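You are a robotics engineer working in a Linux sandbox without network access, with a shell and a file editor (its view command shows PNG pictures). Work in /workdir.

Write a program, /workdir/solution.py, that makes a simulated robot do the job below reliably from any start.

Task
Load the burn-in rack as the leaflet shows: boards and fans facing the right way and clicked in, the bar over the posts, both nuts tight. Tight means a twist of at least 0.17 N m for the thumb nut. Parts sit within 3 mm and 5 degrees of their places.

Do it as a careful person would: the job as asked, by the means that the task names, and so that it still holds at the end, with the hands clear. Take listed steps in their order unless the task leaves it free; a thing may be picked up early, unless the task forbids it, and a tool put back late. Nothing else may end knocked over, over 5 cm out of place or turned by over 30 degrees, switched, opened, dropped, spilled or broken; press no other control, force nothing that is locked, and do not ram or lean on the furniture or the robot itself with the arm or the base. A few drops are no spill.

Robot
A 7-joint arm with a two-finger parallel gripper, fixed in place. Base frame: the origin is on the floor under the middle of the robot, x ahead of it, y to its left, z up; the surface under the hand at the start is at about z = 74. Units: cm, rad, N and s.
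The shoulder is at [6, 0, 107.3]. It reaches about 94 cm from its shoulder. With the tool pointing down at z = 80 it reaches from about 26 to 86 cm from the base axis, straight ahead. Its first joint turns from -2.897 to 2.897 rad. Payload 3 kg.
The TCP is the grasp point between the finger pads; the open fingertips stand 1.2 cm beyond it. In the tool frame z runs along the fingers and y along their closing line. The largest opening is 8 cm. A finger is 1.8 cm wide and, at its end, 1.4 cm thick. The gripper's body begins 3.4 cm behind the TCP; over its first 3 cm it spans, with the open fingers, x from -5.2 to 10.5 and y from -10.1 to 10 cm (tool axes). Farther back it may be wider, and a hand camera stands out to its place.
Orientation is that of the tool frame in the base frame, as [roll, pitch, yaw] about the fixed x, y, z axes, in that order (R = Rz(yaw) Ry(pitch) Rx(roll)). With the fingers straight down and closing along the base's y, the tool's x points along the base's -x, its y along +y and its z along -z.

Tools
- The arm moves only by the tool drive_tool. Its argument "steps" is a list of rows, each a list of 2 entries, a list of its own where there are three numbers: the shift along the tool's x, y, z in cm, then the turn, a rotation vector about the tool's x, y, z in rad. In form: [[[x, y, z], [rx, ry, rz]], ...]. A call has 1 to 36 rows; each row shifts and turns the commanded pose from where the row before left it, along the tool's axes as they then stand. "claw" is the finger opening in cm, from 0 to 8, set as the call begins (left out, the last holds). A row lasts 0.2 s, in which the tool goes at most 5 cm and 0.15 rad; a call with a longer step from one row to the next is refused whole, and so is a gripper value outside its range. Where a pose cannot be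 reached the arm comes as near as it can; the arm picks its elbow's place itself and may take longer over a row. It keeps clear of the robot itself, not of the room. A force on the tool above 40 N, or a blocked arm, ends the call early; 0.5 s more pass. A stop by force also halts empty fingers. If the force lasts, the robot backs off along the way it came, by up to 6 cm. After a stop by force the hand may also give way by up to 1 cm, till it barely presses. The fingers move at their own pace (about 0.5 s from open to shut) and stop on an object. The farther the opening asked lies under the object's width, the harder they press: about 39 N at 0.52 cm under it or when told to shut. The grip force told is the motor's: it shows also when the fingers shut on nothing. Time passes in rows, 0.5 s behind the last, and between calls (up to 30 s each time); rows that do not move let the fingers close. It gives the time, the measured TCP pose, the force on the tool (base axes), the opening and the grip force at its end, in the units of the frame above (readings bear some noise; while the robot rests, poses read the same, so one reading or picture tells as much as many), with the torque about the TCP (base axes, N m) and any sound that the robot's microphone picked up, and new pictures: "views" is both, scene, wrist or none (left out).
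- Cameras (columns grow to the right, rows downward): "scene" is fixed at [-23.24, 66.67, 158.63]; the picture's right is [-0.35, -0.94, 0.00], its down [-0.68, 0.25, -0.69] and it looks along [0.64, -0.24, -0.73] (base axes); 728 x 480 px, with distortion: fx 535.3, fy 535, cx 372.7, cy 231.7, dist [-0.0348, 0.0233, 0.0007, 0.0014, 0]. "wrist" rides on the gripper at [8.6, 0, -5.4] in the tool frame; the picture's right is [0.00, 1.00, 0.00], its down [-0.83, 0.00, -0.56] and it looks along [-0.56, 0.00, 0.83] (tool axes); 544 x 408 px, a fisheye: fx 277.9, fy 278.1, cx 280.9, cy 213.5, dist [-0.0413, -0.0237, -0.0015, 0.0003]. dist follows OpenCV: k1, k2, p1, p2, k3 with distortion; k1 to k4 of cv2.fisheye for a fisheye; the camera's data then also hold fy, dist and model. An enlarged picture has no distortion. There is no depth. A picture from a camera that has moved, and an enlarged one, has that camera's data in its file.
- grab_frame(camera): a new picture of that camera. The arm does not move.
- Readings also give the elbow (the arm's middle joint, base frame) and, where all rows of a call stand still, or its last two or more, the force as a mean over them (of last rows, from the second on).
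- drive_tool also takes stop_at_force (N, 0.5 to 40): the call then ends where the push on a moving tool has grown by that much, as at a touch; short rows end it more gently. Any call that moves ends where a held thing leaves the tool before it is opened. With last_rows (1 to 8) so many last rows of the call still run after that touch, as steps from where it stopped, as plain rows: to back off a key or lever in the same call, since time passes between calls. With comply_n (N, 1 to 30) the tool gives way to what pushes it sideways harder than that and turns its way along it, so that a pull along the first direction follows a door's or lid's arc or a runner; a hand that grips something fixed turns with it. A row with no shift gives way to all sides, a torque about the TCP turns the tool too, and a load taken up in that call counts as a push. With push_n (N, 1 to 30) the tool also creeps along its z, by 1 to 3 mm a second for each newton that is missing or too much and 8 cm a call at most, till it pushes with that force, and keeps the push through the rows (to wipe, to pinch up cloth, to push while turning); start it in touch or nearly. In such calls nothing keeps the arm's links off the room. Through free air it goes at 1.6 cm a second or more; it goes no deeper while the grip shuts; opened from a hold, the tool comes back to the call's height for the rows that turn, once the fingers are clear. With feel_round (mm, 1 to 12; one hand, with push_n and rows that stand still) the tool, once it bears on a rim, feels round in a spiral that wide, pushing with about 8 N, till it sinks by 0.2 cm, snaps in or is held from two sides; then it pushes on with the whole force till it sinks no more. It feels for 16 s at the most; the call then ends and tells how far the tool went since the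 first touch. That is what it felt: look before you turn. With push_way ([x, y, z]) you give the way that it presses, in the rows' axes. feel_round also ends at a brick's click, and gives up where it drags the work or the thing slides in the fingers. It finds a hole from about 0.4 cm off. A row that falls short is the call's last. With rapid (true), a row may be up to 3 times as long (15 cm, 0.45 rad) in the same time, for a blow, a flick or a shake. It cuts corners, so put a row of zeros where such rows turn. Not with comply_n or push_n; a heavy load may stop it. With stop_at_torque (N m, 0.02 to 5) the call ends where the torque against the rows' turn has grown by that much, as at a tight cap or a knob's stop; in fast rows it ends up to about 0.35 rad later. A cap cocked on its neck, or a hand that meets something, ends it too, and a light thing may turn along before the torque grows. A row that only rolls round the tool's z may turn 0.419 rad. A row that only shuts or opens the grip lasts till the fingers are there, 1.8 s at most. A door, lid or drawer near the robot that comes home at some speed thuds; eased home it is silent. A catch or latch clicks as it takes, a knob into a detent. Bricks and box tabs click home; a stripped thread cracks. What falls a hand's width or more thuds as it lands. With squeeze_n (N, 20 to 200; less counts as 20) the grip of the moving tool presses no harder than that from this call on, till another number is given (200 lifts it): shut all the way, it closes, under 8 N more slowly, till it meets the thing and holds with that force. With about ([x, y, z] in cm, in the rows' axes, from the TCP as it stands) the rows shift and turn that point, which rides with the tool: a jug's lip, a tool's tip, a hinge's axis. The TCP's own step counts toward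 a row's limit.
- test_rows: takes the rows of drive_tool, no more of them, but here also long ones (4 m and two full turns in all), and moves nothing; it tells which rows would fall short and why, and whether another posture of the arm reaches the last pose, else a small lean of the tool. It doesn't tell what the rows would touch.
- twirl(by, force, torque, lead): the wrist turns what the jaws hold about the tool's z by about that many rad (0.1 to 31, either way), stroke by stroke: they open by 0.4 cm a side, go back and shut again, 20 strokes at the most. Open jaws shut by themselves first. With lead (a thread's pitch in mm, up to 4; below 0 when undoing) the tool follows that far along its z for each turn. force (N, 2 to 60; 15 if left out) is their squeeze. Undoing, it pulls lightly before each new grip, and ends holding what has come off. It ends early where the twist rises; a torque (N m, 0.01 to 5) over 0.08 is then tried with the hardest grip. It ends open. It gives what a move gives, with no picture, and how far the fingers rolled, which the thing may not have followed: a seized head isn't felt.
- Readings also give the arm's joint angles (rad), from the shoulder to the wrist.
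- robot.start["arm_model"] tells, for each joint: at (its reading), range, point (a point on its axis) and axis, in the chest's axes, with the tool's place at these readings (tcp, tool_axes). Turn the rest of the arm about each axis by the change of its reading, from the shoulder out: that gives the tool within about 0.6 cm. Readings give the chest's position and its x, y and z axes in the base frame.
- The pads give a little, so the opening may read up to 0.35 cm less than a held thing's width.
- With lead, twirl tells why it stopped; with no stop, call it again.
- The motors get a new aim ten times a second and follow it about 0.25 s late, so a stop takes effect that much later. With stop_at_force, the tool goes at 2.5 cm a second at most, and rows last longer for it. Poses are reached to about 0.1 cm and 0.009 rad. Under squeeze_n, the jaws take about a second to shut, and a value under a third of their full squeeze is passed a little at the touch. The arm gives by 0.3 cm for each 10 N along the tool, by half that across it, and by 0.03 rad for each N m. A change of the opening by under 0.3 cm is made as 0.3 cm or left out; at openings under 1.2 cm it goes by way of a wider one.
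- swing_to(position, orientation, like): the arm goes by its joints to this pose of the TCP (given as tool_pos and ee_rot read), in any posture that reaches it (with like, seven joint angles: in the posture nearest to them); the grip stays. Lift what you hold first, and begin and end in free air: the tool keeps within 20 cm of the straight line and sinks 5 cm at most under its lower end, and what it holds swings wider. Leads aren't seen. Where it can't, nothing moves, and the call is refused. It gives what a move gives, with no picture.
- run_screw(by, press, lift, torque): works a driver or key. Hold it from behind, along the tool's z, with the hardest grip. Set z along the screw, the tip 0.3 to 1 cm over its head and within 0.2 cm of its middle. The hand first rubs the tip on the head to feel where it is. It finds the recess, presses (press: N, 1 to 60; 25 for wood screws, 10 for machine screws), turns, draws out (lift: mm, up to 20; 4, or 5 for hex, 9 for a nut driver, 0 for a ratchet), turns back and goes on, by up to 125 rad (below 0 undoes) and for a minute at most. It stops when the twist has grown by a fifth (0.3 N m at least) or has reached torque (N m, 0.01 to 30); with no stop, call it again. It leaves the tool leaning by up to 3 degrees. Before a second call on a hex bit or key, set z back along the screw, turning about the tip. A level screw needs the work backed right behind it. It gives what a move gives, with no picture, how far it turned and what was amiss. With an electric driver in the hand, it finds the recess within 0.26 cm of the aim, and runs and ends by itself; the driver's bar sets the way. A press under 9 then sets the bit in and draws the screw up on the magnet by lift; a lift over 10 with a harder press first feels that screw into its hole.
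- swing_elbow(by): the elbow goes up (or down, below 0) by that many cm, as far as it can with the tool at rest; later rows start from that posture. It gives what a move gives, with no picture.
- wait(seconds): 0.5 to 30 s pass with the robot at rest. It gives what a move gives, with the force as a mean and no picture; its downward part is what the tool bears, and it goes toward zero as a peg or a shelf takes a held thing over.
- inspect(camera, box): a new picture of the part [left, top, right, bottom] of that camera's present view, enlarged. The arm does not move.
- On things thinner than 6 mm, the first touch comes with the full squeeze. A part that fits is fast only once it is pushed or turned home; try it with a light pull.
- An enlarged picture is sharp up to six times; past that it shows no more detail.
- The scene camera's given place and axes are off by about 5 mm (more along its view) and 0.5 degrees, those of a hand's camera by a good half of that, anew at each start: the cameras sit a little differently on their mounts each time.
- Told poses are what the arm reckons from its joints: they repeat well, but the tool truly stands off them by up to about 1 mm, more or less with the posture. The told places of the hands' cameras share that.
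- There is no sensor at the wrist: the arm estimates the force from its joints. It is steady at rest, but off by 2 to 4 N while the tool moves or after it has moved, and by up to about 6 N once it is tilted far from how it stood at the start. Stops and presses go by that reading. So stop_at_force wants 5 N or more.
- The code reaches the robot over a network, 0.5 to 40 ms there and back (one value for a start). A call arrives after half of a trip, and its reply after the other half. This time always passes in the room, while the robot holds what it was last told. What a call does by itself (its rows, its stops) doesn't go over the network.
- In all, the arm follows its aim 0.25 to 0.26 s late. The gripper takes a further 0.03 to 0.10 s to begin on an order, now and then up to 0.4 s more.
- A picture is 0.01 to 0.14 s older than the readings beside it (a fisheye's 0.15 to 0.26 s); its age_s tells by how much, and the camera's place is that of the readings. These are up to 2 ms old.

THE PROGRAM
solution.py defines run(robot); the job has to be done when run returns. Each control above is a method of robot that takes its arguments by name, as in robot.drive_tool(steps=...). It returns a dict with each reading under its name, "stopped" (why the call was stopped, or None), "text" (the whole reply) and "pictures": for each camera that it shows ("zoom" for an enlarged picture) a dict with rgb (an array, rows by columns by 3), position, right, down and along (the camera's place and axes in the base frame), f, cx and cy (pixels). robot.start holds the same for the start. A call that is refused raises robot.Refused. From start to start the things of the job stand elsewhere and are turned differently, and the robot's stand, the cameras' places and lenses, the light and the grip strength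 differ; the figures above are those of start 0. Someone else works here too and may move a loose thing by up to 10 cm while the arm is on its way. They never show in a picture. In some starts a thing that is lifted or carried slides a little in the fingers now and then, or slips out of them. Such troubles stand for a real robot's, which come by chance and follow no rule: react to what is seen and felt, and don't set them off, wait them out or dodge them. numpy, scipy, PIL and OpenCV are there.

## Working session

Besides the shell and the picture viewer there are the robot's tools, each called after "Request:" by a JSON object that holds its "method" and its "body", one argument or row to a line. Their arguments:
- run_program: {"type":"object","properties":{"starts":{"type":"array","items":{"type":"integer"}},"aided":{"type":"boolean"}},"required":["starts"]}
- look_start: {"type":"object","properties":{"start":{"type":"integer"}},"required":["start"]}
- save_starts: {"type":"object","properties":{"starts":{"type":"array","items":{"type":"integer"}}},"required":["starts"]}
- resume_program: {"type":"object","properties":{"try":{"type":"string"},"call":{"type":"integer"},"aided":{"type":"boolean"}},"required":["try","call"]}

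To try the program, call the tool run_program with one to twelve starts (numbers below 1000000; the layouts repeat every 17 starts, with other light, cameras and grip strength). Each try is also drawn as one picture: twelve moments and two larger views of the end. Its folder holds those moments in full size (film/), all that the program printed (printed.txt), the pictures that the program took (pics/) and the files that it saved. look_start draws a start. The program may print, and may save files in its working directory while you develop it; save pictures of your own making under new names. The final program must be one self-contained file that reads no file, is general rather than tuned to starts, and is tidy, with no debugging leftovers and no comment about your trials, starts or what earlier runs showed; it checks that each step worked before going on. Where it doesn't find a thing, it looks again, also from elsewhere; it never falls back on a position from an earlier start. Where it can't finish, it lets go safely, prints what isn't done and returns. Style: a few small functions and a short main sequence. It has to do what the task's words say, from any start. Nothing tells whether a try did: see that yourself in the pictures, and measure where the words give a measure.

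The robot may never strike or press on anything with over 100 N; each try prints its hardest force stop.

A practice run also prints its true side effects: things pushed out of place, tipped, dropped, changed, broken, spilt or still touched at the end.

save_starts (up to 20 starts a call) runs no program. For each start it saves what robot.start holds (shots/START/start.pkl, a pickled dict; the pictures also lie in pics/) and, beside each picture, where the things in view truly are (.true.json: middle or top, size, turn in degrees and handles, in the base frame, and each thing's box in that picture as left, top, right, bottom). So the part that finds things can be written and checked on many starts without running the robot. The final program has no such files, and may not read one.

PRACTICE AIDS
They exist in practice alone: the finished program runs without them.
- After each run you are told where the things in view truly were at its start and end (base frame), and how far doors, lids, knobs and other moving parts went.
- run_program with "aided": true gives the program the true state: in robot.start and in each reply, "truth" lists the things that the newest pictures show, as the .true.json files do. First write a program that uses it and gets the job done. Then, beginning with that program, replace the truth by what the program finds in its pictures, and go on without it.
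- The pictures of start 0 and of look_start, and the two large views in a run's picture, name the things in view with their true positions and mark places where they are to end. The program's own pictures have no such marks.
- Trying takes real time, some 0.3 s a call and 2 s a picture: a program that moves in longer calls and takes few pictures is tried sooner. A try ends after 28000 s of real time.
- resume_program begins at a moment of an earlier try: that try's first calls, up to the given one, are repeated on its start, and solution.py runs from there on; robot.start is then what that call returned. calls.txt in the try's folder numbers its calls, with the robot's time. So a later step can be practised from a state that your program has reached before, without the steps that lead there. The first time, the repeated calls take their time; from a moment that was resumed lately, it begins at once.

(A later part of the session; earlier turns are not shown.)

Request:
{"method": "run_program", "body": {
  "starts": [130,131,132,133,134,135,136,137,138,139,144,145]
}}

```text
start 130: the program ran to its end; ended at 2573 s after 1185 calls; force stops 0; side effects: none; picture: runs/037_start130/film.png
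truly, at the start (base frame, cm): card guide middle [57.5, 1.7, 76.1], turned -48.0 degrees; spacer sleeve middle [69.6, 20.1, 78.2], turned -52.0 degrees; card guide middle [63.4, 8.5, 76.1], turned 113.0 degrees; spacer sleeve middle [78.9, 8.3, 78.2], turned -52.0 degrees; hold-down bar middle [38.9, 23.6, 76.8], turned -53.0 degrees; burn-in board middle [30.8, 47.3, 79.4], turned -131.0 degrees; burn-in board middle [32.9, 49.8, 79.4], turned -131.0 degrees; burn-in board middle [35.1, 52.3, 79.4], turned -131.0 degrees; burn-in board middle [37.2, 54.8, 79.4], turned -131.0 degrees; burn-in board middle [39.4, 57.3, 79.4], turned -131.0 degrees; burn-in board middle [41.5, 59.8, 79.4], turned -131.0 degrees; cooling fan middle [77.0, 22.5, 78.2], turned -52.0 degrees; thumb nut middle [72.7, 16.2, 75.5], turned -52.0 degrees; cooling fan middle [83.0, 14.9, 78.2], turned -52.0 degrees; thumb nut middle [75.9, 12.1, 75.5], turned -52.0 degrees; board holder middle [36.5, 53.9, 74.7], turned -41.0 degrees
truly, at the end (base frame, cm): card guide middle [49.9, 35.8, 77.5], turned -45.0 degrees; spacer sleeve middle [57.9, 26.0, 78.8], turned -98.0 degrees; card guide middle [45.3, 31.1, 77.5], turned 135.0 degrees; spacer sleeve middle [40.3, 43.8, 78.8], turned -10.0 degrees; hold-down bar middle [49.1, 35.0, 85.1], turned 135.0 degrees; burn-in board middle [42.7, 38.3, 80.8], turned -45.0 degrees; burn-in board middle [44.8, 36.2, 80.8], turned -45.0 degrees; burn-in board middle [47.0, 34.1, 80.8], turned -45.0 degrees; burn-in board middle [49.1, 32.0, 80.8], turned -45.0 degrees; burn-in board middle [51.2, 29.8, 80.8], turned -45.0 degrees; burn-in board middle [53.3, 27.7, 80.8], turned -45.0 degrees; cooling fan middle [49.4, 41.2, 78.8], turned -45.0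 degrees; thumb nut middle [40.2, 43.8, 83.8], turned -26.0 degrees; cooling fan middle [55.4, 35.3, 78.8], turned -45.0 degrees; thumb nut middle [57.9, 26.1, 83.8], turned -48.0 degrees; board holder middle [36.4, 53.9, 74.7], turned -40.0 degrees
Setback with a guide: injected.
Setback with a board: injected.
Setback with a fan: injected.
Setback with a nut: injected.
A nut is tight, at 0.69 N m.
A nut is tight, at 0.43 N m.
The rack is loaded.

start 131: the program ran to its end; ended at 2820 s after 1287 calls; force stops 0; side effects: none; picture: runs/037_start131/film.png
truly, at the start (base frame, cm): card guide middle [53.9, -28.9, 76.1], turned -33.0 degrees; spacer sleeve middle [68.4, -16.5, 78.2], turned -74.0 degrees; card guide middle [58.6, -7.4, 76.1], turned -77.0 degrees; spacer sleeve middle [72.6, -31.0, 78.2], turned -74.0 degrees; hold-down bar middle [52.2, -5.5, 76.8], turned -93.0 degrees; burn-in board middle [63.2, 26.6, 79.4], turned 172.0 degrees; burn-in board middle [66.5, 26.1, 79.4], turned 172.0 degrees; burn-in board middle [69.7, 25.7, 79.4], turned 172.0 degrees; burn-in board middle [73.0, 25.2, 79.4], turned 172.0 degrees; burn-in board middle [76.3, 24.7, 79.4], turned 172.0 degrees; burn-in board middle [79.5, 24.2, 79.4], turned 172.0 degrees; cooling fan middle [76.2, -17.1, 78.2], turned -74.0 degrees; thumb nut middle [71.3, -22.1, 75.5], turned -112.0 degrees; cooling fan middle [78.8, -26.3, 78.2], turned -74.0 degrees; thumb nut middle [68.3, -36.3, 74.7], turned -37.0 degrees
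truly, at the end (base frame, cm): card guide middle [70.6, 5.0, 77.5], turned -90.0 degrees; spacer sleeve middle [69.4, -7.5, 78.8], turned -82.0 degrees; card guide middle [64.0, 5.0, 77.5], turned 90.0 degrees; spacer sleeve middle [69.4, 17.5, 78.8], turned -44.0 degrees; hold-down bar middle [69.4, 5.0, 85.1], turned -90.0 degrees; burn-in board middle [67.3, 11.9, 80.8], turned -90.0 degrees; burn-in board middle [67.3, 8.9, 80.8], turned -90.0 degrees; burn-in board middle [67.3, 5.9, 80.8], turned -90.0 degrees; burn-in board middle [67.3, 2.9, 80.8], turned -90.0 degrees; burn-in board middle [67.3, -0.1, 80.8], turned -90.0 degrees; burn-in board middle [67.3, -3.1, 80.8], turned -90.0 degrees; cooling fan middle [74.1, 0.8, 78.8], turned -90.0 degrees; thumb nut middle [69.4, -7.5, 83.8], turned -88.0 degrees; cooling fan middle [74.1, 9.2, 78.8], turned -90.0 degrees; thumb nut middle [69.4, 17.5, 83.8], turned -41.0 degrees; leaflet middle [97.3, 10.7, 87.3], turned -86.0 degrees
Setback with a fan: injected.
Setback with a fan: injected.
Setback with a sleeve: a part has slipped out of the fingers.
Setback with a sleeve: injected.
Setback with a nut: a part has slipped out of the fingers.
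A nut is tight, at 0.38 N m.
Setback with a nut: injected.
A nut is tight, at 0.33 N m.
The rack is loaded.

start 132: the program ran to its end; ended at 4298 s after 1753 calls; force stops 0; side effects: none; picture: runs/037_start132/film.png
truly, at the start (base frame, cm): card guide middle [63.4, 4.8, 76.1], turned -45.0 degrees; spacer sleeve middle [75.5, 25.1, 78.2], turned -37.0 degrees; card guide middle [72.9, 14.9, 76.1], turned -38.0 degrees; spacer sleeve middle [87.5, 16.1, 78.2], turned -37.0 degrees; hold-down bar middle [48.7, 31.9, 76.8], turned -57.0 degrees; burn-in board middle [34.4, 56.5, 79.4], turned -109.0 degrees; burn-in board middle [35.5, 59.6, 79.4], turned -109.0 degrees; burn-in board middle [36.5, 62.8, 79.4], turned -109.0 degrees; burn-in board middle [37.6, 65.9, 79.4], turned -109.0 degrees; burn-in board middle [38.6, 69.0, 79.4], turned -109.0 degrees; burn-in board middle [39.7, 72.2, 79.4], turned -109.0 degrees; cooling fan middle [82.0, 29.3, 78.2], turned -37.0 degrees; thumb nut middle [68.8, 28.2, 74.7], turned 62.0 degrees; cooling fan middle [89.7, 23.6, 78.2], turned -37.0 degrees; thumb nut middle [83.6, 19.0, 75.5], turned -37.0 degrees; board holder middle [37.2, 64.8, 74.7], turned -19.0 degrees
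truly, at the end (base frame, cm): card guide middle [57.0, 42.8, 77.5], turned -45.0 degrees; spacer sleeve middle [65.0, 33.1, 78.8], turned 21.0 degrees; card guide middle [52.4, 38.2, 77.5], turned 135.0 degrees; spacer sleeve middle [47.4, 50.8, 78.8], turned -7.0 degrees; hold-down bar middle [56.1, 42.0, 85.1], turned 135.0 degrees; burn-in board middle [49.8, 45.4, 80.8], turned -45.0 degrees; burn-in board middle [51.9, 43.3, 80.8], turned -45.0 degrees; burn-in board middle [50.5, 32.6, 74.7], turned -127.0 degrees; burn-in board middle [54.0, 41.1, 80.8], turned -45.0 degrees; burn-in board middle [56.1, 39.0, 80.8], turned -45.0 degrees; burn-in board middle [58.3, 36.9, 80.8], turned -45.0 degrees; cooling fan middle [62.4, 42.3, 78.8], turned -45.0 degrees; thumb nut middle [65.0, 33.1, 83.8], turned 14.0 degrees; cooling fan middle [56.5, 48.3, 78.8], turned -45.0 degrees; thumb nut middle [47.3, 50.8, 83.8], turned -28.0 degrees; leaflet middle [83.3, 54.5, 87.3], turned -49.0 degrees
Setback with a board: injected.
Setback with a board: injected.
Setback with a board: a board was not found.
Setback with a board: the hand cannot get a sight of the bench.
Setback with a board: the hand cannot get a sight of the bench.
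Setback with a board: the hand cannot get a sight of the bench.
Setback with a board: the hand cannot get a sight of the bench.
Setback with a board: the hand cannot get a sight of the bench.
Setback with a board: the hand cannot get a sight of the bench.
Setback with a board: the hand cannot get a sight of the bench.
Setback with a board: the hand cannot get a sight of the bench.
Setback with a board: the hand cannot get a sight of the bench.
Setback with a board: the hand cannot get a sight of the bench.
Setback with a board: the hand cannot get a sight of the bench.
Setback with a board: the hand cannot get a sight of the bench.
Setback with a board: the hand cannot get a sight of the bench.
Setback with a board: the hand cannot get a sight of the bench.
failed 7 board
Setback with a fan: injected.
Setback with a sleeve: injected.
Setback with a sleeve: injected.
A nut is tight, at 0.44 N m.
A nut is tight, at 0.38 N m.
The rack is loaded.

start 133: the program ran to its end; ended at 2946 s after 1350 calls; force stops 1, the hardest at 40 N; side effects: none; picture: runs/037_start133/film.png
truly, at the start (base frame, cm): card guide middle [75.6, 18.5, 76.1], turned 128.0 degrees; spacer sleeve middle [72.1, 32.1, 78.2], turned -45.0 degrees; card guide middle [58.9, 23.2, 76.1], turned 138.0 degrees; spacer sleeve middle [82.8, 21.5, 78.2], turned -45.0 degrees; hold-down bar middle [30.8, 38.8, 76.8], turned -50.0 degrees; burn-in board middle [29.4, 55.7, 79.4], turned -105.0 degrees; burn-in board middle [30.2, 58.9, 79.4], turned -105.0 degrees; burn-in board middle [31.1, 62.1, 79.4], turned -105.0 degrees; burn-in board middle [31.9, 65.3, 79.4], turned -105.0 degrees; burn-in board middle [32.8, 68.5, 79.4], turned -105.0 degrees; burn-in board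 middle [33.6, 71.7, 79.4], turned -105.0 degrees; cooling fan middle [79.2, 35.4, 78.2], turned -45.0 degrees; thumb nut middle [75.6, 28.6, 75.5], turned -45.0 degrees; cooling fan middle [86.0, 28.6, 78.2], turned -45.0 degrees; thumb nut middle [85.8, 19.9, 74.9], turned -54.0 degrees; board holder middle [31.6, 64.2, 74.7], turned -15.0 degrees
truly, at the end (base frame, cm): card guide middle [48.8, 41.7, 77.5], turned 135.0 degrees; spacer sleeve middle [61.4, 36.7, 78.8], turned 129.0 degrees; card guide middle [53.4, 46.4, 77.5], turned -45.0 degrees; spacer sleeve middle [43.8, 54.4, 78.8], turned -7.0 degrees; hold-down bar middle [52.6, 45.6, 85.1], turned -45.0 degrees; burn-in board middle [46.3, 48.9, 80.8], turned -45.0 degrees; burn-in board middle [48.4, 46.8, 80.8], turned -45.0 degrees; burn-in board middle [50.5, 44.7, 80.8], turned -45.0 degrees; burn-in board middle [52.6, 42.6, 80.8], turned -45.0 degrees; burn-in board middle [54.7, 40.4, 80.8], turned -45.0 degrees; burn-in board middle [56.9, 38.3, 80.8], turned -45.0 degrees; cooling fan middle [53.0, 51.8, 78.8], turned -45.0 degrees; thumb nut middle [61.5, 36.7, 83.8], turned -42.0 degrees; cooling fan middle [58.9, 45.9, 78.8], turned -45.0 degrees; thumb nut middle [43.8, 54.4, 83.8], turned 37.0 degrees; leaflet middle [82.5, 56.7, 87.3], turned -48.0 degrees
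Setback with a guide: injected.
Setback with a guide: a part has slipped out of the fingers.
Setback with a board: injected.
Setback with a fan: injected.
Setback with a fan: injected.
Setback with a sleeve: injected.
Setback with a nut: injected.
A nut is tight, at 0.29 N m.
A nut is tight, at 0.34 N m.
The rack is loaded.

start 134: the program ran to its end; ended at 2705 s after 1263 calls; force stops 0; side effects: none; picture: runs/037_start134/film.png
truly, at the start (base frame, cm): card guide middle [52.3, 16.9, 76.1], turned 149.0 degrees; spacer sleeve middle [65.2, 33.5, 78.2], turned -55.0 degrees; card guide middle [55.1, 24.1, 76.1], turned -58.0 degrees; spacer sleeve middle [73.8, 21.2, 78.2], turned -55.0 degrees; hold-down bar middle [38.2, 42.1, 76.8], turned -38.0 degrees; burn-in board middle [20.4, 61.9, 79.4], turned -141.0 degrees; burn-in board middle [23.0, 64.0, 79.4], turned -141.0 degrees; burn-in board middle [25.6, 66.1, 79.4], turned -141.0 degrees; burn-in board middle [28.1, 68.1, 79.4], turned -141.0 degrees; burn-in board middle [30.7, 70.2, 79.4], turned -141.0 degrees; burn-in board middle [33.3, 72.3, 79.4], turned -141.0 degrees; cooling fan middle [70.5, 42.3, 75.8], turned -134.0 degrees; thumb nut middle [60.4, 37.3, 75.0], turned -111.0 degrees; cooling fan middle [78.2, 27.6, 78.2], turned -55.0 degrees; thumb nut middle [71.0, 25.2, 75.5], turned -55.0 degrees; fittings holder middle [72.4, 29.3, 75.1], turned -55.0 degrees
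truly, at the end (base frame, cm): card guide middle [49.9, 49.9, 77.5], turned -45.0 degrees; spacer sleeve middle [40.2, 57.8, 78.8], turned -52.0 degrees; card guide middle [45.3, 45.3, 77.5], turned 135.0 degrees; spacer sleeve middle [57.9, 40.3, 78.8], turned 52.0 degrees; hold-down bar middle [49.1, 49.1, 85.1], turned 135.0 degrees; burn-in board middle [42.7, 52.5, 80.8], turned -45.0 degrees; burn-in board middle [44.8, 50.3, 80.8], turned -45.0 degrees; burn-in board middle [46.9, 48.2, 80.8], turned -45.0 degrees; burn-in board middle [49.1, 46.1, 80.8], turned -45.0 degrees; burn-in board middle [51.2, 44.0, 80.8], turned -45.0 degrees; burn-in board middle [53.3, 41.9, 80.8], turned -45.0 degrees; cooling fan middle [49.4, 55.4, 78.8], turned -45.0 degrees; thumb nut middle [40.2, 57.9, 83.8], turned 3.0 degrees; cooling fan middle [55.4, 49.4, 78.8], turned -45.0 degrees; thumb nut middle [57.9, 40.2, 83.8], turned -43.0 degrees; fittings holder middle [72.4, 29.3, 75.1], turned -55.0 degrees
Setback with a board: injected.
Setback with a fan: injected.
Setback with a sleeve: injected.
A nut is tight, at 0.29 N m.
Setback with a nut: injected.
A nut is tight, at 0.28 N m.
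The rack is loaded.

start 135: the program ran to its end; ended at 3458 s after 1504 calls; force stops 0; side effects: none; picture: runs/037_start135/film.png
truly, at the start (base frame, cm): card guide middle [56.0, 16.8, 76.1], turned 138.0 degrees; spacer sleeve middle [59.3, 35.4, 78.2], turned -53.0 degrees; card guide middle [59.3, 20.9, 76.1], turned -41.0 degrees; spacer sleeve middle [68.4, 23.4, 78.2], turned -53.0 degrees; hold-down bar middle [33.3, 36.3, 76.8], turned -40.0 degrees; burn-in board middle [14.9, 71.7, 79.4], turned -166.0 degrees; burn-in board middle [18.1, 72.5, 79.4], turned -166.0 degrees; burn-in board middle [21.3, 73.3, 79.4], turned -166.0 degrees; burn-in board middle [24.5, 74.1, 79.4], turned -166.0 degrees; burn-in board middle [27.7, 74.9, 79.4], turned -166.0 degrees; burn-in board middle [30.9, 75.7, 79.4], turned -166.0 degrees; cooling fan middle [60.3, 55.3, 75.2], turned -116.0 degrees; thumb nut middle [62.6, 36.5, 75.5], turned -64.0 degrees; cooling fan middle [72.6, 30.0, 78.2], turned -53.0 degrees; thumb nut middle [65.4, 27.3, 75.5], turned -53.0 degrees
truly, at the end (base frame, cm): card guide middle [46.4, 53.5, 77.5], turned -45.0 degrees; spacer sleeve middle [36.7, 61.4, 78.8], turned -36.0 degrees; card guide middle [41.7, 48.8, 77.5], turned 135.0 degrees; spacer sleeve middle [54.4, 43.8, 78.8], turned 52.0 degrees; hold-down bar middle [45.6, 52.6, 85.1], turned -45.0 degrees; burn-in board middle [39.2, 56.0, 80.8], turned -45.0 degrees; burn-in board middle [41.3, 53.9, 80.8], turned -45.0 degrees; burn-in board middle [43.4, 51.8, 80.8], turned -45.0 degrees; burn-in board middle [45.5, 49.6, 80.8], turned -45.0 degrees; burn-in board middle [47.7, 47.5, 80.8], turned -45.0 degrees; burn-in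 board middle [49.8, 45.4, 80.8], turned -45.0 degrees; cooling fan middle [51.8, 53.0, 78.8], turned -45.0 degrees; thumb nut middle [54.4, 43.8, 83.8], turned -121.0 degrees; cooling fan middle [45.9, 58.9, 78.8], turned -45.0 degrees; thumb nut middle [36.7, 61.4, 83.8], turned 84.0 degrees; leaflet middle [71.0, 70.7, 87.3], turned -49.0 degrees
Setback with a guide: injected.
Setback with a guide: a part has slipped out of the fingers.
Setback with a board: injected.
Setback with a fan: the fan is no longer where it was.
Setback with a fan: a part has slipped out of the fingers.
Setback with a fan: injected.
Setback with a nut: injected.
Setback with a nut: a part has slipped out of the fingers.
A nut is tight, at 0.22 N m.
Setback with a nut: a part has slipped out of the fingers.
A nut is tight, at 0.31 N m.
The rack is loaded.

start 136: the program ran to its end; ended at 2852 s after 1315 calls; force stops 0; side effects: none; picture: runs/037_start136/film.png
truly, at the start (base frame, cm): card guide middle [58.5, 14.9, 76.1], turned -45.0 degrees; spacer sleeve middle [58.1, 37.1, 78.2], turned -45.0 degrees; card guide middle [59.9, 22.2, 76.1], turned 131.0 degrees; spacer sleeve middle [68.7, 26.5, 78.2], turned -45.0 degrees; hold-down bar middle [36.9, 44.2, 76.8], turned -49.0 degrees; burn-in board middle [18.5, 71.6, 79.4], turned -160.0 degrees; burn-in board middle [21.6, 72.8, 79.4], turned -160.0 degrees; burn-in board middle [24.7, 73.9, 79.4], turned -160.0 degrees; burn-in board middle [27.8, 75.0, 79.4], turned -160.0 degrees; burn-in board middle [30.9, 76.2, 79.4], turned -160.0 degrees; burn-in board middle [34.0, 77.3, 79.4], turned -160.0 degrees; cooling fan middle [65.1, 40.4, 78.2], turned -45.0 degrees; thumb nut middle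 [63.5, 34.4, 75.5], turned 62.0 degrees; cooling fan middle [72.0, 33.6, 78.2], turned -45.0 degrees; thumb nut middle [82.7, 28.8, 74.7], turned -121.0 degrees; fittings holder middle [65.9, 34.3, 75.1], turned -45.0 degrees
truly, at the end (base frame, cm): card guide middle [46.4, 53.4, 77.5], turned -45.0 degrees; spacer sleeve middle [36.7, 61.4, 78.8], turned -40.0 degrees; card guide middle [41.7, 48.8, 77.5], turned 135.0 degrees; spacer sleeve middle [54.4, 43.8, 78.8], turned 142.0 degrees; hold-down bar middle [45.5, 52.7, 85.1], turned 135.0 degrees; burn-in board middle [39.2, 56.0, 80.8], turned -45.0 degrees; burn-in board middle [41.3, 53.9, 80.8], turned -45.0 degrees; burn-in board middle [43.4, 51.8, 80.8], turned -45.0 degrees; burn-in board middle [45.5, 49.6, 80.8], turned -45.0 degrees; burn-in board middle [47.7, 47.5, 80.8], turned -45.0 degrees; burn-in board middle [49.8, 45.4, 80.8], turned -46.0 degrees; cooling fan middle [51.8, 53.0, 78.8], turned -45.0 degrees; thumb nut middle [54.4, 43.8, 83.8], turned 41.0 degrees; cooling fan middle [45.9, 58.9, 78.8], turned -45.0 degrees; thumb nut middle [36.7, 61.4, 83.8], turned 13.0 degrees; board holder middle [26.7, 74.6, 74.7], turned -70.0 degrees
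Setback with a guide: injected.
Setback with a board: injected.
Setback with a board: injected.
Setback with a sleeve: injected.
Setback with a sleeve: injected.
Setback with a nut: a part has slipped out of the fingers.
Setback with a nut: injected.
A nut is tight, at 0.32 N m.
A nut is tight, at 0.23 N m.
The rack is loaded.

start 137: the program ran to its end; ended at 2949 s after 1354 calls; force stops 0; side effects: none; picture: runs/037_start137/film.png
truly, at the start (base frame, cm): card guide middle [52.8, 21.1, 76.1], turned -59.0 degrees; spacer sleeve middle [55.2, 31.0, 78.2], turned -44.0 degrees; card guide middle [59.8, 44.3, 76.1], turned 43.0 degrees; spacer sleeve middle [66.0, 20.5, 78.2], turned -44.0 degrees; hold-down bar middle [29.6, 34.4, 76.8], turned -36.0 degrees; burn-in board middle [12.5, 53.0, 79.4], turned -123.0 degrees; burn-in board middle [14.3, 55.8, 79.4], turned -123.0 degrees; burn-in board middle [16.1, 58.5, 79.4], turned -123.0 degrees; burn-in board middle [17.9, 61.3, 79.4], turned -123.0 degrees; burn-in board middle [19.8, 64.0, 79.4], turned -123.0 degrees; burn-in board middle [21.6, 66.8, 79.4], turned -123.0 degrees; cooling fan middle [62.3, 34.3, 78.2], turned -44.0 degrees; thumb nut middle [58.7, 27.6, 75.5], turned -44.0 degrees; cooling fan middle [69.1, 27.6, 78.2], turned -44.0 degrees; thumb nut middle [74.6, 34.5, 74.7], turned 135.0 degrees; fittings holder middle [63.0, 28.3, 75.1], turned -44.0 degrees
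truly, at the end (base frame, cm): card guide middle [42.8, 49.9, 77.5], turned -45.0 degrees; spacer sleeve middle [50.8, 40.2, 78.8], turned 32.0 degrees; card guide middle [38.2, 45.3, 77.5], turned 135.0 degrees; spacer sleeve middle [33.2, 57.9, 78.8], turned -4.0 degrees; hold-down bar middle [42.0, 49.1, 85.1], turned -45.0 degrees; burn-in board middle [35.6, 52.5, 80.8], turned -45.0 degrees; burn-in board middle [37.8, 50.3, 80.8], turned -45.0 degrees; burn-in board middle [39.9, 48.2, 80.8], turned -45.0 degrees; burn-in board middle [42.0, 46.1, 80.8], turned -45.0 degrees; burn-in board middle [44.1, 44.0, 80.8], turned -45.0 degrees; burn-in board middle [46.2, 41.9, 80.8], turned -45.0 degrees; cooling fan middle [48.3, 49.4, 78.8], turned -45.0 degrees; thumb nut middle [50.8, 40.2, 83.8], turned -38.0 degrees; cooling fan middle [42.4, 55.4, 78.8], turned -45.0 degrees; thumb nut middle [33.2, 57.9, 83.8], turned -167.0 degrees; leaflet middle [53.8, 77.5, 87.3], turned -55.0 degrees
Setback with a board: injected.
Setback with a board: injected.
Setback with a fan: injected.
Setback with a sleeve: injected.
Setback with a sleeve: the sleeve is no longer where it was.
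A nut is tight, at 0.34 N m.
A nut is tight, at 0.35 N m.
The rack is loaded.

start 138: the program ran to its end; ended at 4540 s after 1850 calls; force stops 0; side effects: none; picture: runs/037_start138/film.png
truly, at the start (base frame, cm): card guide middle [73.4, 28.2, 76.1], turned 116.0 degrees; spacer sleeve middle [54.7, 20.3, 78.2], turned -49.0 degrees; card guide middle [51.2, 10.3, 76.1], turned 150.0 degrees; spacer sleeve middle [64.5, 8.9, 78.2], turned -49.0 degrees; hold-down bar middle [36.1, 31.7, 76.8], turned -53.0 degrees; burn-in board middle [15.7, 51.3, 79.4], turned -123.0 degrees; burn-in board middle [17.6, 54.0, 79.4], turned -123.0 degrees; burn-in board middle [19.4, 56.8, 79.4], turned -123.0 degrees; burn-in board middle [21.2, 59.5, 79.4], turned -123.0 degrees; burn-in board middle [23.0, 62.3, 79.4], turned -123.0 degrees; burn-in board middle [24.8, 65.1, 79.4], turned -123.0 degrees; cooling fan middle [62.0, 23.0, 78.2], turned -49.0 degrees; thumb nut middle [58.7, 18.4, 75.5], turned 150.0 degrees; cooling fan middle [68.3, 15.8, 78.2], turned -49.0 degrees; thumb nut middle [60.4, 13.3, 75.5], turned 7.0 degrees
truly, at the end (base frame, cm): card guide middle [38.2, 38.2, 77.5], turned 135.0 degrees; spacer sleeve middle [50.9, 33.2, 78.8], turned 54.0 degrees; card guide middle [42.8, 42.8, 77.5], turned -45.0 degrees; spacer sleeve middle [33.2, 50.8, 78.8], turned -5.0 degrees; hold-down bar middle [42.0, 42.0, 85.1], turned 135.0 degrees; burn-in board middle [35.6, 45.4, 80.8], turned -45.0 degrees; burn-in board middle [37.8, 43.3, 80.8], turned -45.0 degrees; burn-in board middle [39.9, 41.1, 80.8], turned -45.0 degrees; burn-in board middle [42.0, 39.0, 80.8], turned -45.0 degrees; burn-in board middle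 [44.1, 36.9, 80.8], turned -45.0 degrees; burn-in board middle [46.2, 34.8, 80.8], turned -45.0 degrees; cooling fan middle [42.4, 48.3, 78.8], turned -45.0 degrees; thumb nut middle [50.8, 33.2, 83.8], turned 164.0 degrees; cooling fan middle [48.3, 42.3, 78.8], turned -45.0 degrees; thumb nut middle [33.2, 50.8, 83.8], turned 50.0 degrees; leaflet middle [56.2, 65.3, 87.3], turned -63.0 degrees
Setback with a board: injected.
Setback with a board: injected.
Setback with a fan: injected.
Setback with a fan: the fan is no longer where it was.
Setback with a fan: the fan is no longer where it was.
Setback with a fan: the fingers did not get round the fan.
Setback with a fan: the fingers did not get round the fan.
Setback with a nut: injected.
A nut is tight, at 0.26 N m.
A nut is tight, at 0.32 N m.
The rack is loaded.

start 139: the program ran to its end; ended at 2746 s after 1210 calls; force stops 0; side effects: none; picture: runs/037_start139/film.png
truly, at the start (base frame, cm): card guide middle [54.1, 4.6, 76.1], turned 126.0 degrees; spacer sleeve middle [50.1, 23.0, 78.2], turned -50.0 degrees; card guide middle [69.7, 35.4, 76.1], turned -67.0 degrees; spacer sleeve middle [59.8, 11.5, 78.2], turned -50.0 degrees; hold-down bar middle [29.4, 30.1, 76.8], turned -54.0 degrees; burn-in board middle [10.6, 47.5, 79.4], turned -102.0 degrees; burn-in board middle [11.3, 50.7, 79.4], turned -102.0 degrees; burn-in board middle [11.9, 54.0, 79.4], turned -102.0 degrees; burn-in board middle [12.6, 57.2, 79.4], turned -102.0 degrees; burn-in board middle [13.3, 60.4, 79.4], turned -102.0 degrees; burn-in board middle [14.0, 63.6, 79.4], turned -102.0 degrees; cooling fan middle [57.5, 25.6, 78.2], turned -50.0 degrees; thumb nut middle [54.5, 21.4, 75.5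], turned 4.0 degrees; cooling fan middle [63.6, 18.2, 78.2], turned -50.0 degrees; thumb nut middle [77.1, 16.5, 74.7], turned 48.0 degrees; board holder middle [12.4, 56.0, 74.7], turned -12.0 degrees
truly, at the end (base frame, cm): card guide middle [39.3, 39.3, 77.5], turned -45.0 degrees; spacer sleeve middle [29.7, 47.3, 78.8], turned -35.0 degrees; card guide middle [34.7, 34.7, 77.5], turned 135.0 degrees; spacer sleeve middle [47.3, 29.6, 78.8], turned 56.0 degrees; hold-down bar middle [38.5, 38.5, 85.1], turned 135.0 degrees; burn-in board middle [32.1, 41.9, 80.8], turned -45.0 degrees; burn-in board middle [34.2, 39.7, 80.8], turned -45.0 degrees; burn-in board middle [36.4, 37.6, 80.8], turned -45.0 degrees; burn-in board middle [38.5, 35.5, 80.8], turned -45.0 degrees; burn-in board middle [40.6, 33.4, 80.8], turned -45.0 degrees; burn-in board middle [42.7, 31.2, 80.8], turned -45.0 degrees; cooling fan middle [44.8, 38.8, 78.8], turned -45.0 degrees; thumb nut middle [47.3, 29.6, 83.8], turned 76.0 degrees; cooling fan middle [38.8, 44.8, 78.8], turned -45.0 degrees; thumb nut middle [29.6, 47.3, 83.8], turned -68.0 degrees; leaflet middle [46.9, 64.4, 87.3], turned -28.0 degrees
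Setback with a board: injected.
Setback with a fan: injected.
Setback with a nut: injected.
A nut is tight, at 0.22 N m.
A nut is tight, at 0.33 N m.
The rack is loaded.

start 144: the program ran to its end; ended at 3997 s after 1841 calls; force stops 0; side effects: none; picture: runs/037_start144/film.png
truly, at the start (base frame, cm): card guide middle [73.5, -54.0, 76.1], turned -169.0 degrees; spacer sleeve middle [63.3, -32.5, 78.2], turned -90.0 degrees; card guide middle [74.2, -10.4, 76.1], turned -104.0 degrees; spacer sleeve middle [63.3, -47.5, 78.2], turned -90.0 degrees; hold-down bar middle [43.1, -10.5, 76.8], turned -90.0 degrees; burn-in board middle [56.6, 19.3, 79.4], turned -173.0 degrees; burn-in board middle [59.9, 19.7, 79.4], turned -173.0 degrees; burn-in board middle [63.1, 20.1, 79.4], turned -173.0 degrees; burn-in board middle [66.4, 20.5, 79.4], turned -173.0 degrees; burn-in board middle [69.7, 20.8, 79.4], turned -173.0 degrees; burn-in board middle [73.0, 21.2, 79.4], turned -173.0 degrees; cooling fan middle [70.6, -35.2, 78.2], turned -90.0 degrees; thumb nut middle [64.0, -26.9, 74.7], turned -60.0 degrees; cooling fan middle [70.6, -44.8, 78.2], turned -90.0 degrees; thumb nut middle [64.5, -41.5, 75.5], turned -90.0 degrees
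truly, at the end (base frame, cm): card guide middle [65.6, -10.0, 77.5], turned -90.0 degrees; spacer sleeve middle [64.4, 2.5, 78.8], turned -78.0 degrees; card guide middle [59.0, -10.0, 77.5], turned 90.0 degrees; spacer sleeve middle [64.4, -22.5, 78.8], turned -115.0 degrees; hold-down bar middle [64.4, -9.9, 85.1], turned -90.0 degrees; burn-in board middle [62.3, -3.1, 80.8], turned -90.0 degrees; burn-in board middle [62.3, -6.1, 80.8], turned -90.0 degrees; burn-in board middle [62.3, -9.1, 80.8], turned -90.0 degrees; burn-in board middle [62.3, -12.1, 80.8], turned -90.0 degrees; burn-in board middle [62.3, -15.1, 80.8], turned -90.0 degrees; burn-in board middle [62.3, -18.1, 80.8], turned -90.0 degrees; cooling fan middle [69.1, -14.2, 78.8], turned -90.0 degrees; thumb nut middle [64.4, 2.5, 83.8], turned -43.0 degrees; cooling fan middle [69.1, -5.8, 78.8], turned -90.0 degrees; thumb nut middle [64.4, -22.5, 83.8], turned -43.0 degrees; leaflet middle [92.6, -15.1, 87.3], turned -86.0 degrees
Setback with a board: a part has slipped out of the fingers.
Setback with a board: injected.
Setback with a board: a part has slipped out of the fingers.
Setback with a board: injected.
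Setback with a board: injected.
Setback with a board: injected.
Setback with a sleeve: injected.
Setback with a nut: a part has slipped out of the fingers.
Setback with a nut: a part has slipped out of the fingers.
A nut is tight, at 0.33 N m.
Setback with a nut: injected.
A nut is tight, at 0.29 N m.
The rack is loaded.

start 145: the program ran to its end; ended at 8985 s after 2840 calls; force stops 0; side effects: bi board0 on the floor; picture: runs/037_start145/film.png
truly, at the start (base frame, cm): card guide middle [49.7, 14.6, 76.1], turned 112.0 degrees; spacer sleeve middle [56.8, 29.0, 78.2], turned -52.0 degrees; card guide middle [33.0, 34.1, 76.1], turned -50.0 degrees; spacer sleeve middle [66.0, 17.2, 78.2], turned -52.0 degrees; hold-down bar middle [30.6, 30.6, 76.8], turned -45.0 degrees; burn-in board middle [14.9, 45.5, 79.4], turned -140.0 degrees; burn-in board middle [17.4, 47.6, 79.4], turned -140.0 degrees; burn-in board middle [20.0, 49.7, 79.4], turned -140.0 degrees; burn-in board middle [22.5, 51.8, 79.4], turned -140.0 degrees; burn-in board middle [25.0, 53.9, 79.4], turned -140.0 degrees; burn-in board middle [27.6, 56.0, 79.4], turned -140.0 degrees; cooling fan middle [64.2, 31.4, 78.2], turned -52.0 degrees; thumb nut middle [59.8, 25.1, 75.5], turned -52.0 degrees; cooling fan middle [72.9, 30.2, 75.2], turned 127.0 degrees; thumb nut middle [82.0, 17.5, 74.7], turned 1.0 degrees; board holder middle [21.6, 51.1, 74.7], turned -50.0 degrees
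truly, at the end (base frame, cm): card guide middle [42.8, 42.8, 77.5], turned -45.0 degrees; spacer sleeve middle [56.8, 29.0, 78.2], turned -52.0 degrees; card guide middle [38.2, 38.2, 77.5], turned 135.0 degrees; spacer sleeve middle [66.0, 17.2, 78.2], turned -52.0 degrees; hold-down bar middle [31.3, 30.6, 76.8], turned -43.0 degrees; burn-in board middle [-36.3, -10.7, 0.5], turned -73.0 degrees; burn-in board middle [35.6, 45.4, 80.8], turned -45.0 degrees; burn-in board middle [37.8, 43.3, 80.8], turned -45.0 degrees; burn-in board middle [39.9, 41.2, 80.8], turned -45.0 degrees; burn-in board middle [28.1, 39.9, 74.5], turned -42.0 degrees; burn-in board middle [27.5, 56.0, 79.4], turned -140.0 degrees; cooling fan middle [64.2, 31.4, 78.2], turned -52.0 degrees; thumb nut middle [59.8, 25.1, 75.5], turned -52.0 degrees; cooling fan middle [72.9, 30.2, 75.2], turned 127.0 degrees; thumb nut middle [82.0, 17.5, 74.7], turned 1.0 degrees; fittings holder middle [64.2, 25.2, 75.1], turned -52.0 degrees
Setback with a board: injected.
Setback with a board: a board was not found.
Setback with a board: a board was not found.
Setback with a board: a board was not found.
Setback with a board: a board was not found.
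Setback with a board: a board was not found.
Setback with a board: a board was not found.
Setback with a board: a board was not found.
Setback with a board: a board was not found.
Setback with a board: a board was not found.
Setback with a board: a board was not found.
Setback with a board: the hand cannot get a sight of the bench.
Setback with a board: injected.
Setback with a board: a board was not found.
Setback with a board: a board was not found.
Setback with a board: a board was not found.
Setback with a board: the board is no longer where it was.
Setback with a board: a board was not found.
Setback with a board: a board was not found.
Setback with a board: a part has slipped out of the fingers.
Setback with a board: a board was not found.
Setback with a board: the hand cannot get a sight of the bench.
Not done: board, board, board, fan, fan, sleeve, sleeve, bar, nut, nut (watchdog).
```

```bash
cd /workdir; grep -nE "INJECT|=====" runs/037_start132/log.txt | cut -c1-100 | head -14; n=$(grep -n "INJECT board" runs/037_start132/log.txt | sed -n 2p | cut -d: -f1); tail -n +$n runs/037_start132/log.txt | grep -vE '  \* |joints| aim | hover | load |lowered|pressed' | cut -d' ' -f2- | tr -s ' ' | cut -c1-170 | head -36
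```

```text
25:331s c50 v17 ===== guide 0
40:396s c101 v25 ===== guide 1
55:461s c151 v33 ===== board 2
72:506s c205 v43 ===== board 3
77:534s c235 v47 INJECT board at [-8.45 -9.19  8.68]
126:923s c415 v79 ===== board 4
132:952s c445 v83 INJECT board at [-0.73 -6.16 11.55]
157:1987s c569 v114 ===== board 5
174:2027s c622 v124 ===== board 6
190:2073s c675 v134 ===== board 7
287:3825s c982 v213 ===== fan 8
319:3961s c1082 v230 ===== fan 9
333:4048s c1154 v243 INJECT fan at [10.26  7.94  6.71]
357:4145s c1221 v256 ===== sleeve 10
c445 v83 INJECT board at [-0.73 -6.16 11.55]
c445 v83 TROUBLE injected
c455 v86 search board [0.29@50,35/90 0.28@50,35/90 0.28@50,35/90 0.28@50,35/90 0.27@50,35/89]
c474 v92 search board [0.29@50,35/90 0.28@50,35/90 0.28@50,35/90 0.28@50,35/89 0.26@50,35/90]
c514 v104 search board [0.28@4,82/81 0.28@50,35/90 0.28@50,35/90 0.28@50,35/90 0.28@50,35/89]
c514 v104 surveyed [] missing [board]
c521 v106 size_up board<[37.65 66.01 79.53] yaw -108.9 tilt 3.9> [0.76] [-0.06 -0.11 0.17]
c521 v106 plan board (0, -1, 0) 0 True <[53.68 41.72 76.2 ] r[ 0.01 -0. -45.09]> lean 3.87 0.01
c569 v114 sits board [0.86] [ 0.02 -0.02 0.03] [-0.02 -0.01 0.23]
c569 v114 ===== board 5
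c577 v116 size_up board<[38.73 69.17 79.45] yaw -108.8 tilt 3.6> [0.84] [-0.04 -0.07 0.07]
c577 v116 plan board (0, -1, 0) 0 True <[55.79 39.59 76.2 ] r[ 0.01 -0. -45.09]> lean 3.59 0.01
c622 v124 sits board [0.89] [ 0.02 -0.02 0.03] [-0. -0.09 0.04]
c622 v124 ===== board 6
c628 v126 size_up board<[39.81 72.28 79.4 ] yaw -108.8 tilt 3.5> [0.88] [-0.03 -0.08 0. ]
c628 v126 plan board (0, -1, 0) 0 True <[57.91 37.47 76.2 ] r[ 0.01 -0. -45.09]> lean 3.52 0.01
c675 v134 sits board [0.86] [ 0.02 -0.01 0.03] [-0.02 -0.16 0.01]
c675 v134 ===== board 7
c697 v140 shifted magazine<[37.36 65.04 74.71] yaw -108.8 tilt 0.4> magazine<[37.16 64.8 74.66] yaw -108.8 tilt 0.6> 0.82
c697 v140 search board [0.27@51,35/92 0.27@51,35/92 0.26@50,35/90 0.25@51,35/91 0.24@38,12/0]
c737 v152 search board [0.25@50,35/89 0.22@51,35/92 0.22@51,33/1 0.21@51,35/92 0.19@51,35/91]
c737 v152 surveyed [] missing [board]
c764 v158 search board [0.25@50,35/90 0.25@50,35/90 0.23@51,35/87 0.22@50,35/90 0.22@51,35/91]
c807 v170 search board [0.23@51,33/3 0.22@51,35/91 0.22@50,35/89 0.21@51,35/90 0.20@51,35/90]
c807 v170 surveyed [] missing [board]
c829 v176 search board [0.29@51,35/91 0.28@51,35/91 0.24@51,35/90 0.24@51,35/90 0.21@51,35/91]
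c868 v188 search board [0.24@51,35/90 0.19@51,35/90 0.19@51,35/90 0.18@50,35/89 0.18@50,35/89]
c868 v188 surveyed [] missing [board]
c892 v194 search board [0.24@51,35/91 0.22@51,36/86 0.21@50,35/90 0.21@37,12/1 0.21@37,12/1]
c934 v206 search board [0.53@50,35/90 0.53@50,35/90 0.52@50,35/90 0.38@49,34/83 0.37@49,34/93 0.37@49,34/93]
c934 v206 surveyed [board<[50.06 34.61 76.94] yaw 41.8 tilt 90.1>] missing []
c934 v206 TROUBLE a board was not found
c940 v208 size_up board<[50.19 34.63 76.81] yaw 41.5 tilt 87.3> [0.70] [ 0.13 0.02 -0.13]
c940 v208 drag <[51.84 31.9 79.54] r[-166.49 -44.61 -29.36]> [ 15.81 -18.63 -0. ]
c965 v211 search board [0.58@51,34/89 0.43@49,34/6 0.43@49,34/6 0.40@51,32/114 0.39@51,33/112 0.39@47,14/0]
c965 v211 surveyed [board<[51.15 34.06 76.93] yaw 35.2 tilt 88.7>] missing []
```

```bash
cd /workdir && n=$(grep -n "INJECT board" runs/037_start145/log.txt | sed -n 1p | cut -d: -f1); tail -n +$((n-6)) runs/037_start145/log.txt | grep -vE '  \* |joints| aim | hover | load |lowered|pressed' | cut -d' ' -f2- | tr -s ' ' | cut -c1-170 | head -16; echo ...; grep -nE "INJECT|=====|slipped|sight" runs/037_start145/log.txt | cut -c1-100
```

```text
c155 v33 ===== board 2
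c161 v35 size_up board<[14.79 45.55 79.34] yaw -140.4 tilt 3.5> [0.74] [-0.03 0.1 0.08]
c161 v35 plan board (0, -1, 0) 0 True <[35.12 45.8 76.2 ] r[ -0.01 -0.03 -45.03]> lean 3.51 0.03
c180 v37 INJECT board at [-16.48 -16.25 7.23]
c180 v37 TROUBLE injected
c194 v40 search board [0.40@-3,23/92 0.22@3,27/2 0.20@35,46/1 0.17@-6,18/86 0.17@-6,21/91]
c218 v46 search board [0.50@-16,56/0 0.42@-15,56/0 0.32@45,5/2 0.32@45,5/2 0.28@15,2/89]
c218 v46 surveyed [board<[-16.13 55.78 78.59] yaw 97.1 tilt 0.2>] missing []
c231 v50 search board [-0.20@-21,55/58 -0.25@-17,55/111 -0.26@-19,54/49 -0.28@-19,56/60 -0.30@-16,56/93]
c231 v50 size_up board<[-16.14 55.41 78.59] yaw 97.0 tilt 2.9> [-0.08 -0.10] [-0. -0.37 0. ]
c241 v53 search board [0.52@13,27/0 0.27@-8,39/1 0.24@-8,39/1 0.24@-8,39/1 0.24@-3,27/90]
c241 v53 surveyed [board<[13.07 27.26 78.6 ] yaw 39.8 tilt 0.5>] missing []
c259 v57 search board [0.05@8,19/91 -0.00@12,18/97 -0.00@12,18/98 -0.05@12,20/99 -0.05@10,19/85]
c259 v57 size_up board<[13.52 27.47 78.79] yaw 44.6 tilt 2.3> [-0.09 -0.38] [0.45 0.21 0.19]
c271 v60 search board [0.34@-5,22/90 0.32@14,5/90 0.22@15,48/99 0.15@17,47/4 0.12@12,9/90]
c271 v60 surveyed [board<[-5.15 21.93 74.66] yaw -98.4 tilt 89.9>] missing []
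...
33:338s c56 v17 ===== guide 0
48:416s c106 v25 ===== guide 1
63:485s c155 v33 ===== board 2
69:510s c180 v37 INJECT board at [-16.48 -16.25   7.23]
418:5034s c1453 v395 TROUBLE the hand cannot get a sight of the bench
437:5076s c1511 v405 ===== board 3
453:5108s c1561 v415 ===== board 4
469:5145s c1615 v425 ===== board 5
474:5163s c1640 v429 INJECT board at [ 2.38 -9.26  6.69]
724:6848s c2504 v658 TROUBLE a part has slipped out of the fingers
792:7287s c2717 v716 TROUBLE the hand cannot get a sight of the bench
```

```bash
cd /workdir && cat dev/mv.py | head -20; python dev/mv.py 3 520 037_start132:83 037_start132:84 037_start132:207 037_start145:429 037_start145:430 037_start145:431; n=$(grep -n "c965 v211 surveyed" runs/037_start132/log.txt | cut -d: -f1); tail -n +$((n-8)) runs/037_start132/log.txt | cut -d' ' -f2- | tr -s ' ' | cut -c1-170 | head -26
```

```text
exec(open('/workdir/dev/base.py').read())
# usage: mv.py cols width run:idx ...
ims=[];names=[];C={}
for a in sys.argv[3:]:
    r,i=a.split(':'); i=int(i)
    if r not in C: C={r:load_views(r)}
    V=C[r]; v=V[i]; w=V[min(i+1,len(V)-1)]
    T=list(w.things)+([v.load] if v.load else [])
    ims.append(overlay(v,[t for t in T if v.shows(v.project(t.corners),-20).any()]) if int(sys.argv[2])>0 else v.rgb); names.append(a)
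tile(ims,int(sys.argv[1]),'v/a.png',w=abs(int(sys.argv[2])),names=names)
c934 v206 surveyed [board<[50.06 34.61 76.94] yaw 41.8 tilt 90.1>] missing []
c934 v206 TROUBLE a board was not found
c940 v208 size_up board<[50.19 34.63 76.81] yaw 41.5 tilt 87.3> [0.70] [ 0.13 0.02 -0.13]
c940 v208 drag <[51.84 31.9 79.54] r[-166.49 -44.61 -29.36]> [ 15.81 -18.63 -0. ]
c949 v208 * drive_tool {'stop_at_force': 5} 2207.10 [51.84 31.90 79.25] [-1.00 0.90 0.40] 0.00 stopped in row 13: the force on the tool changed by as much as was asked; t
c955 v208 joints [-0.32 0.61 0.74 1.64 -0.45 1.07 -3.10] [70.79 19.24 97.17]
c956 v208 * swing_elbow {'by': 20} 2235.70 [70.78 19.24 97.12] [-1.10 2.20 0.10] 8.00 out of reach, approached as far as the arm can: row 1
c965 v211 search board [0.58@51,34/89 0.43@49,34/6 0.43@49,34/6 0.40@51,32/114 0.39@51,33/112 0.39@47,14/0]
c965 v211 surveyed [board<[51.15 34.06 76.93] yaw 35.2 tilt 88.7>] missing []
c972 v213 size_up board<[50.9 34.26 76.88] yaw 35.5 tilt 89.9> [0.70] [-0.24 0.2 -0.05]
c972 v213 drag <[52.17 31.25 79.26] r[-166.49 -44.61 -29.36]> [ 13.1 -16.26 -0. ]
c976 v213 * drive_tool {'stop_at_force': 5} 2305.50 [52.28 31.29 78.91] [-2.30 -0.10 1.20] 0.00 stopped in row 16: the force on the tool changed by as much as was asked; 
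c981 v213 search board [0.00@64,18/90]
c981 v213 TROUBLE the hand cannot get a sight of the bench
c981 v213 search board [0.00@64,18/90]
c981 v213 TROUBLE the hand cannot get a sight of the bench
c981 v213 search board [0.00@64,18/90]
c981 v213 TROUBLE the hand cannot get a sight of the bench
c981 v213 search board [0.00@64,18/90]
c981 v213 TROUBLE the hand cannot get a sight of the bench
c981 v213 search board [0.00@64,18/90]
c981 v213 TROUBLE the hand cannot get a sight of the bench
c981 v213 search board [0.00@64,18/90]
c981 v213 TROUBLE the hand cannot get a sight of the bench
c981 v213 search board [0.00@64,18/90]
c981 v213 TROUBLE the hand cannot get a sight of the bench
```

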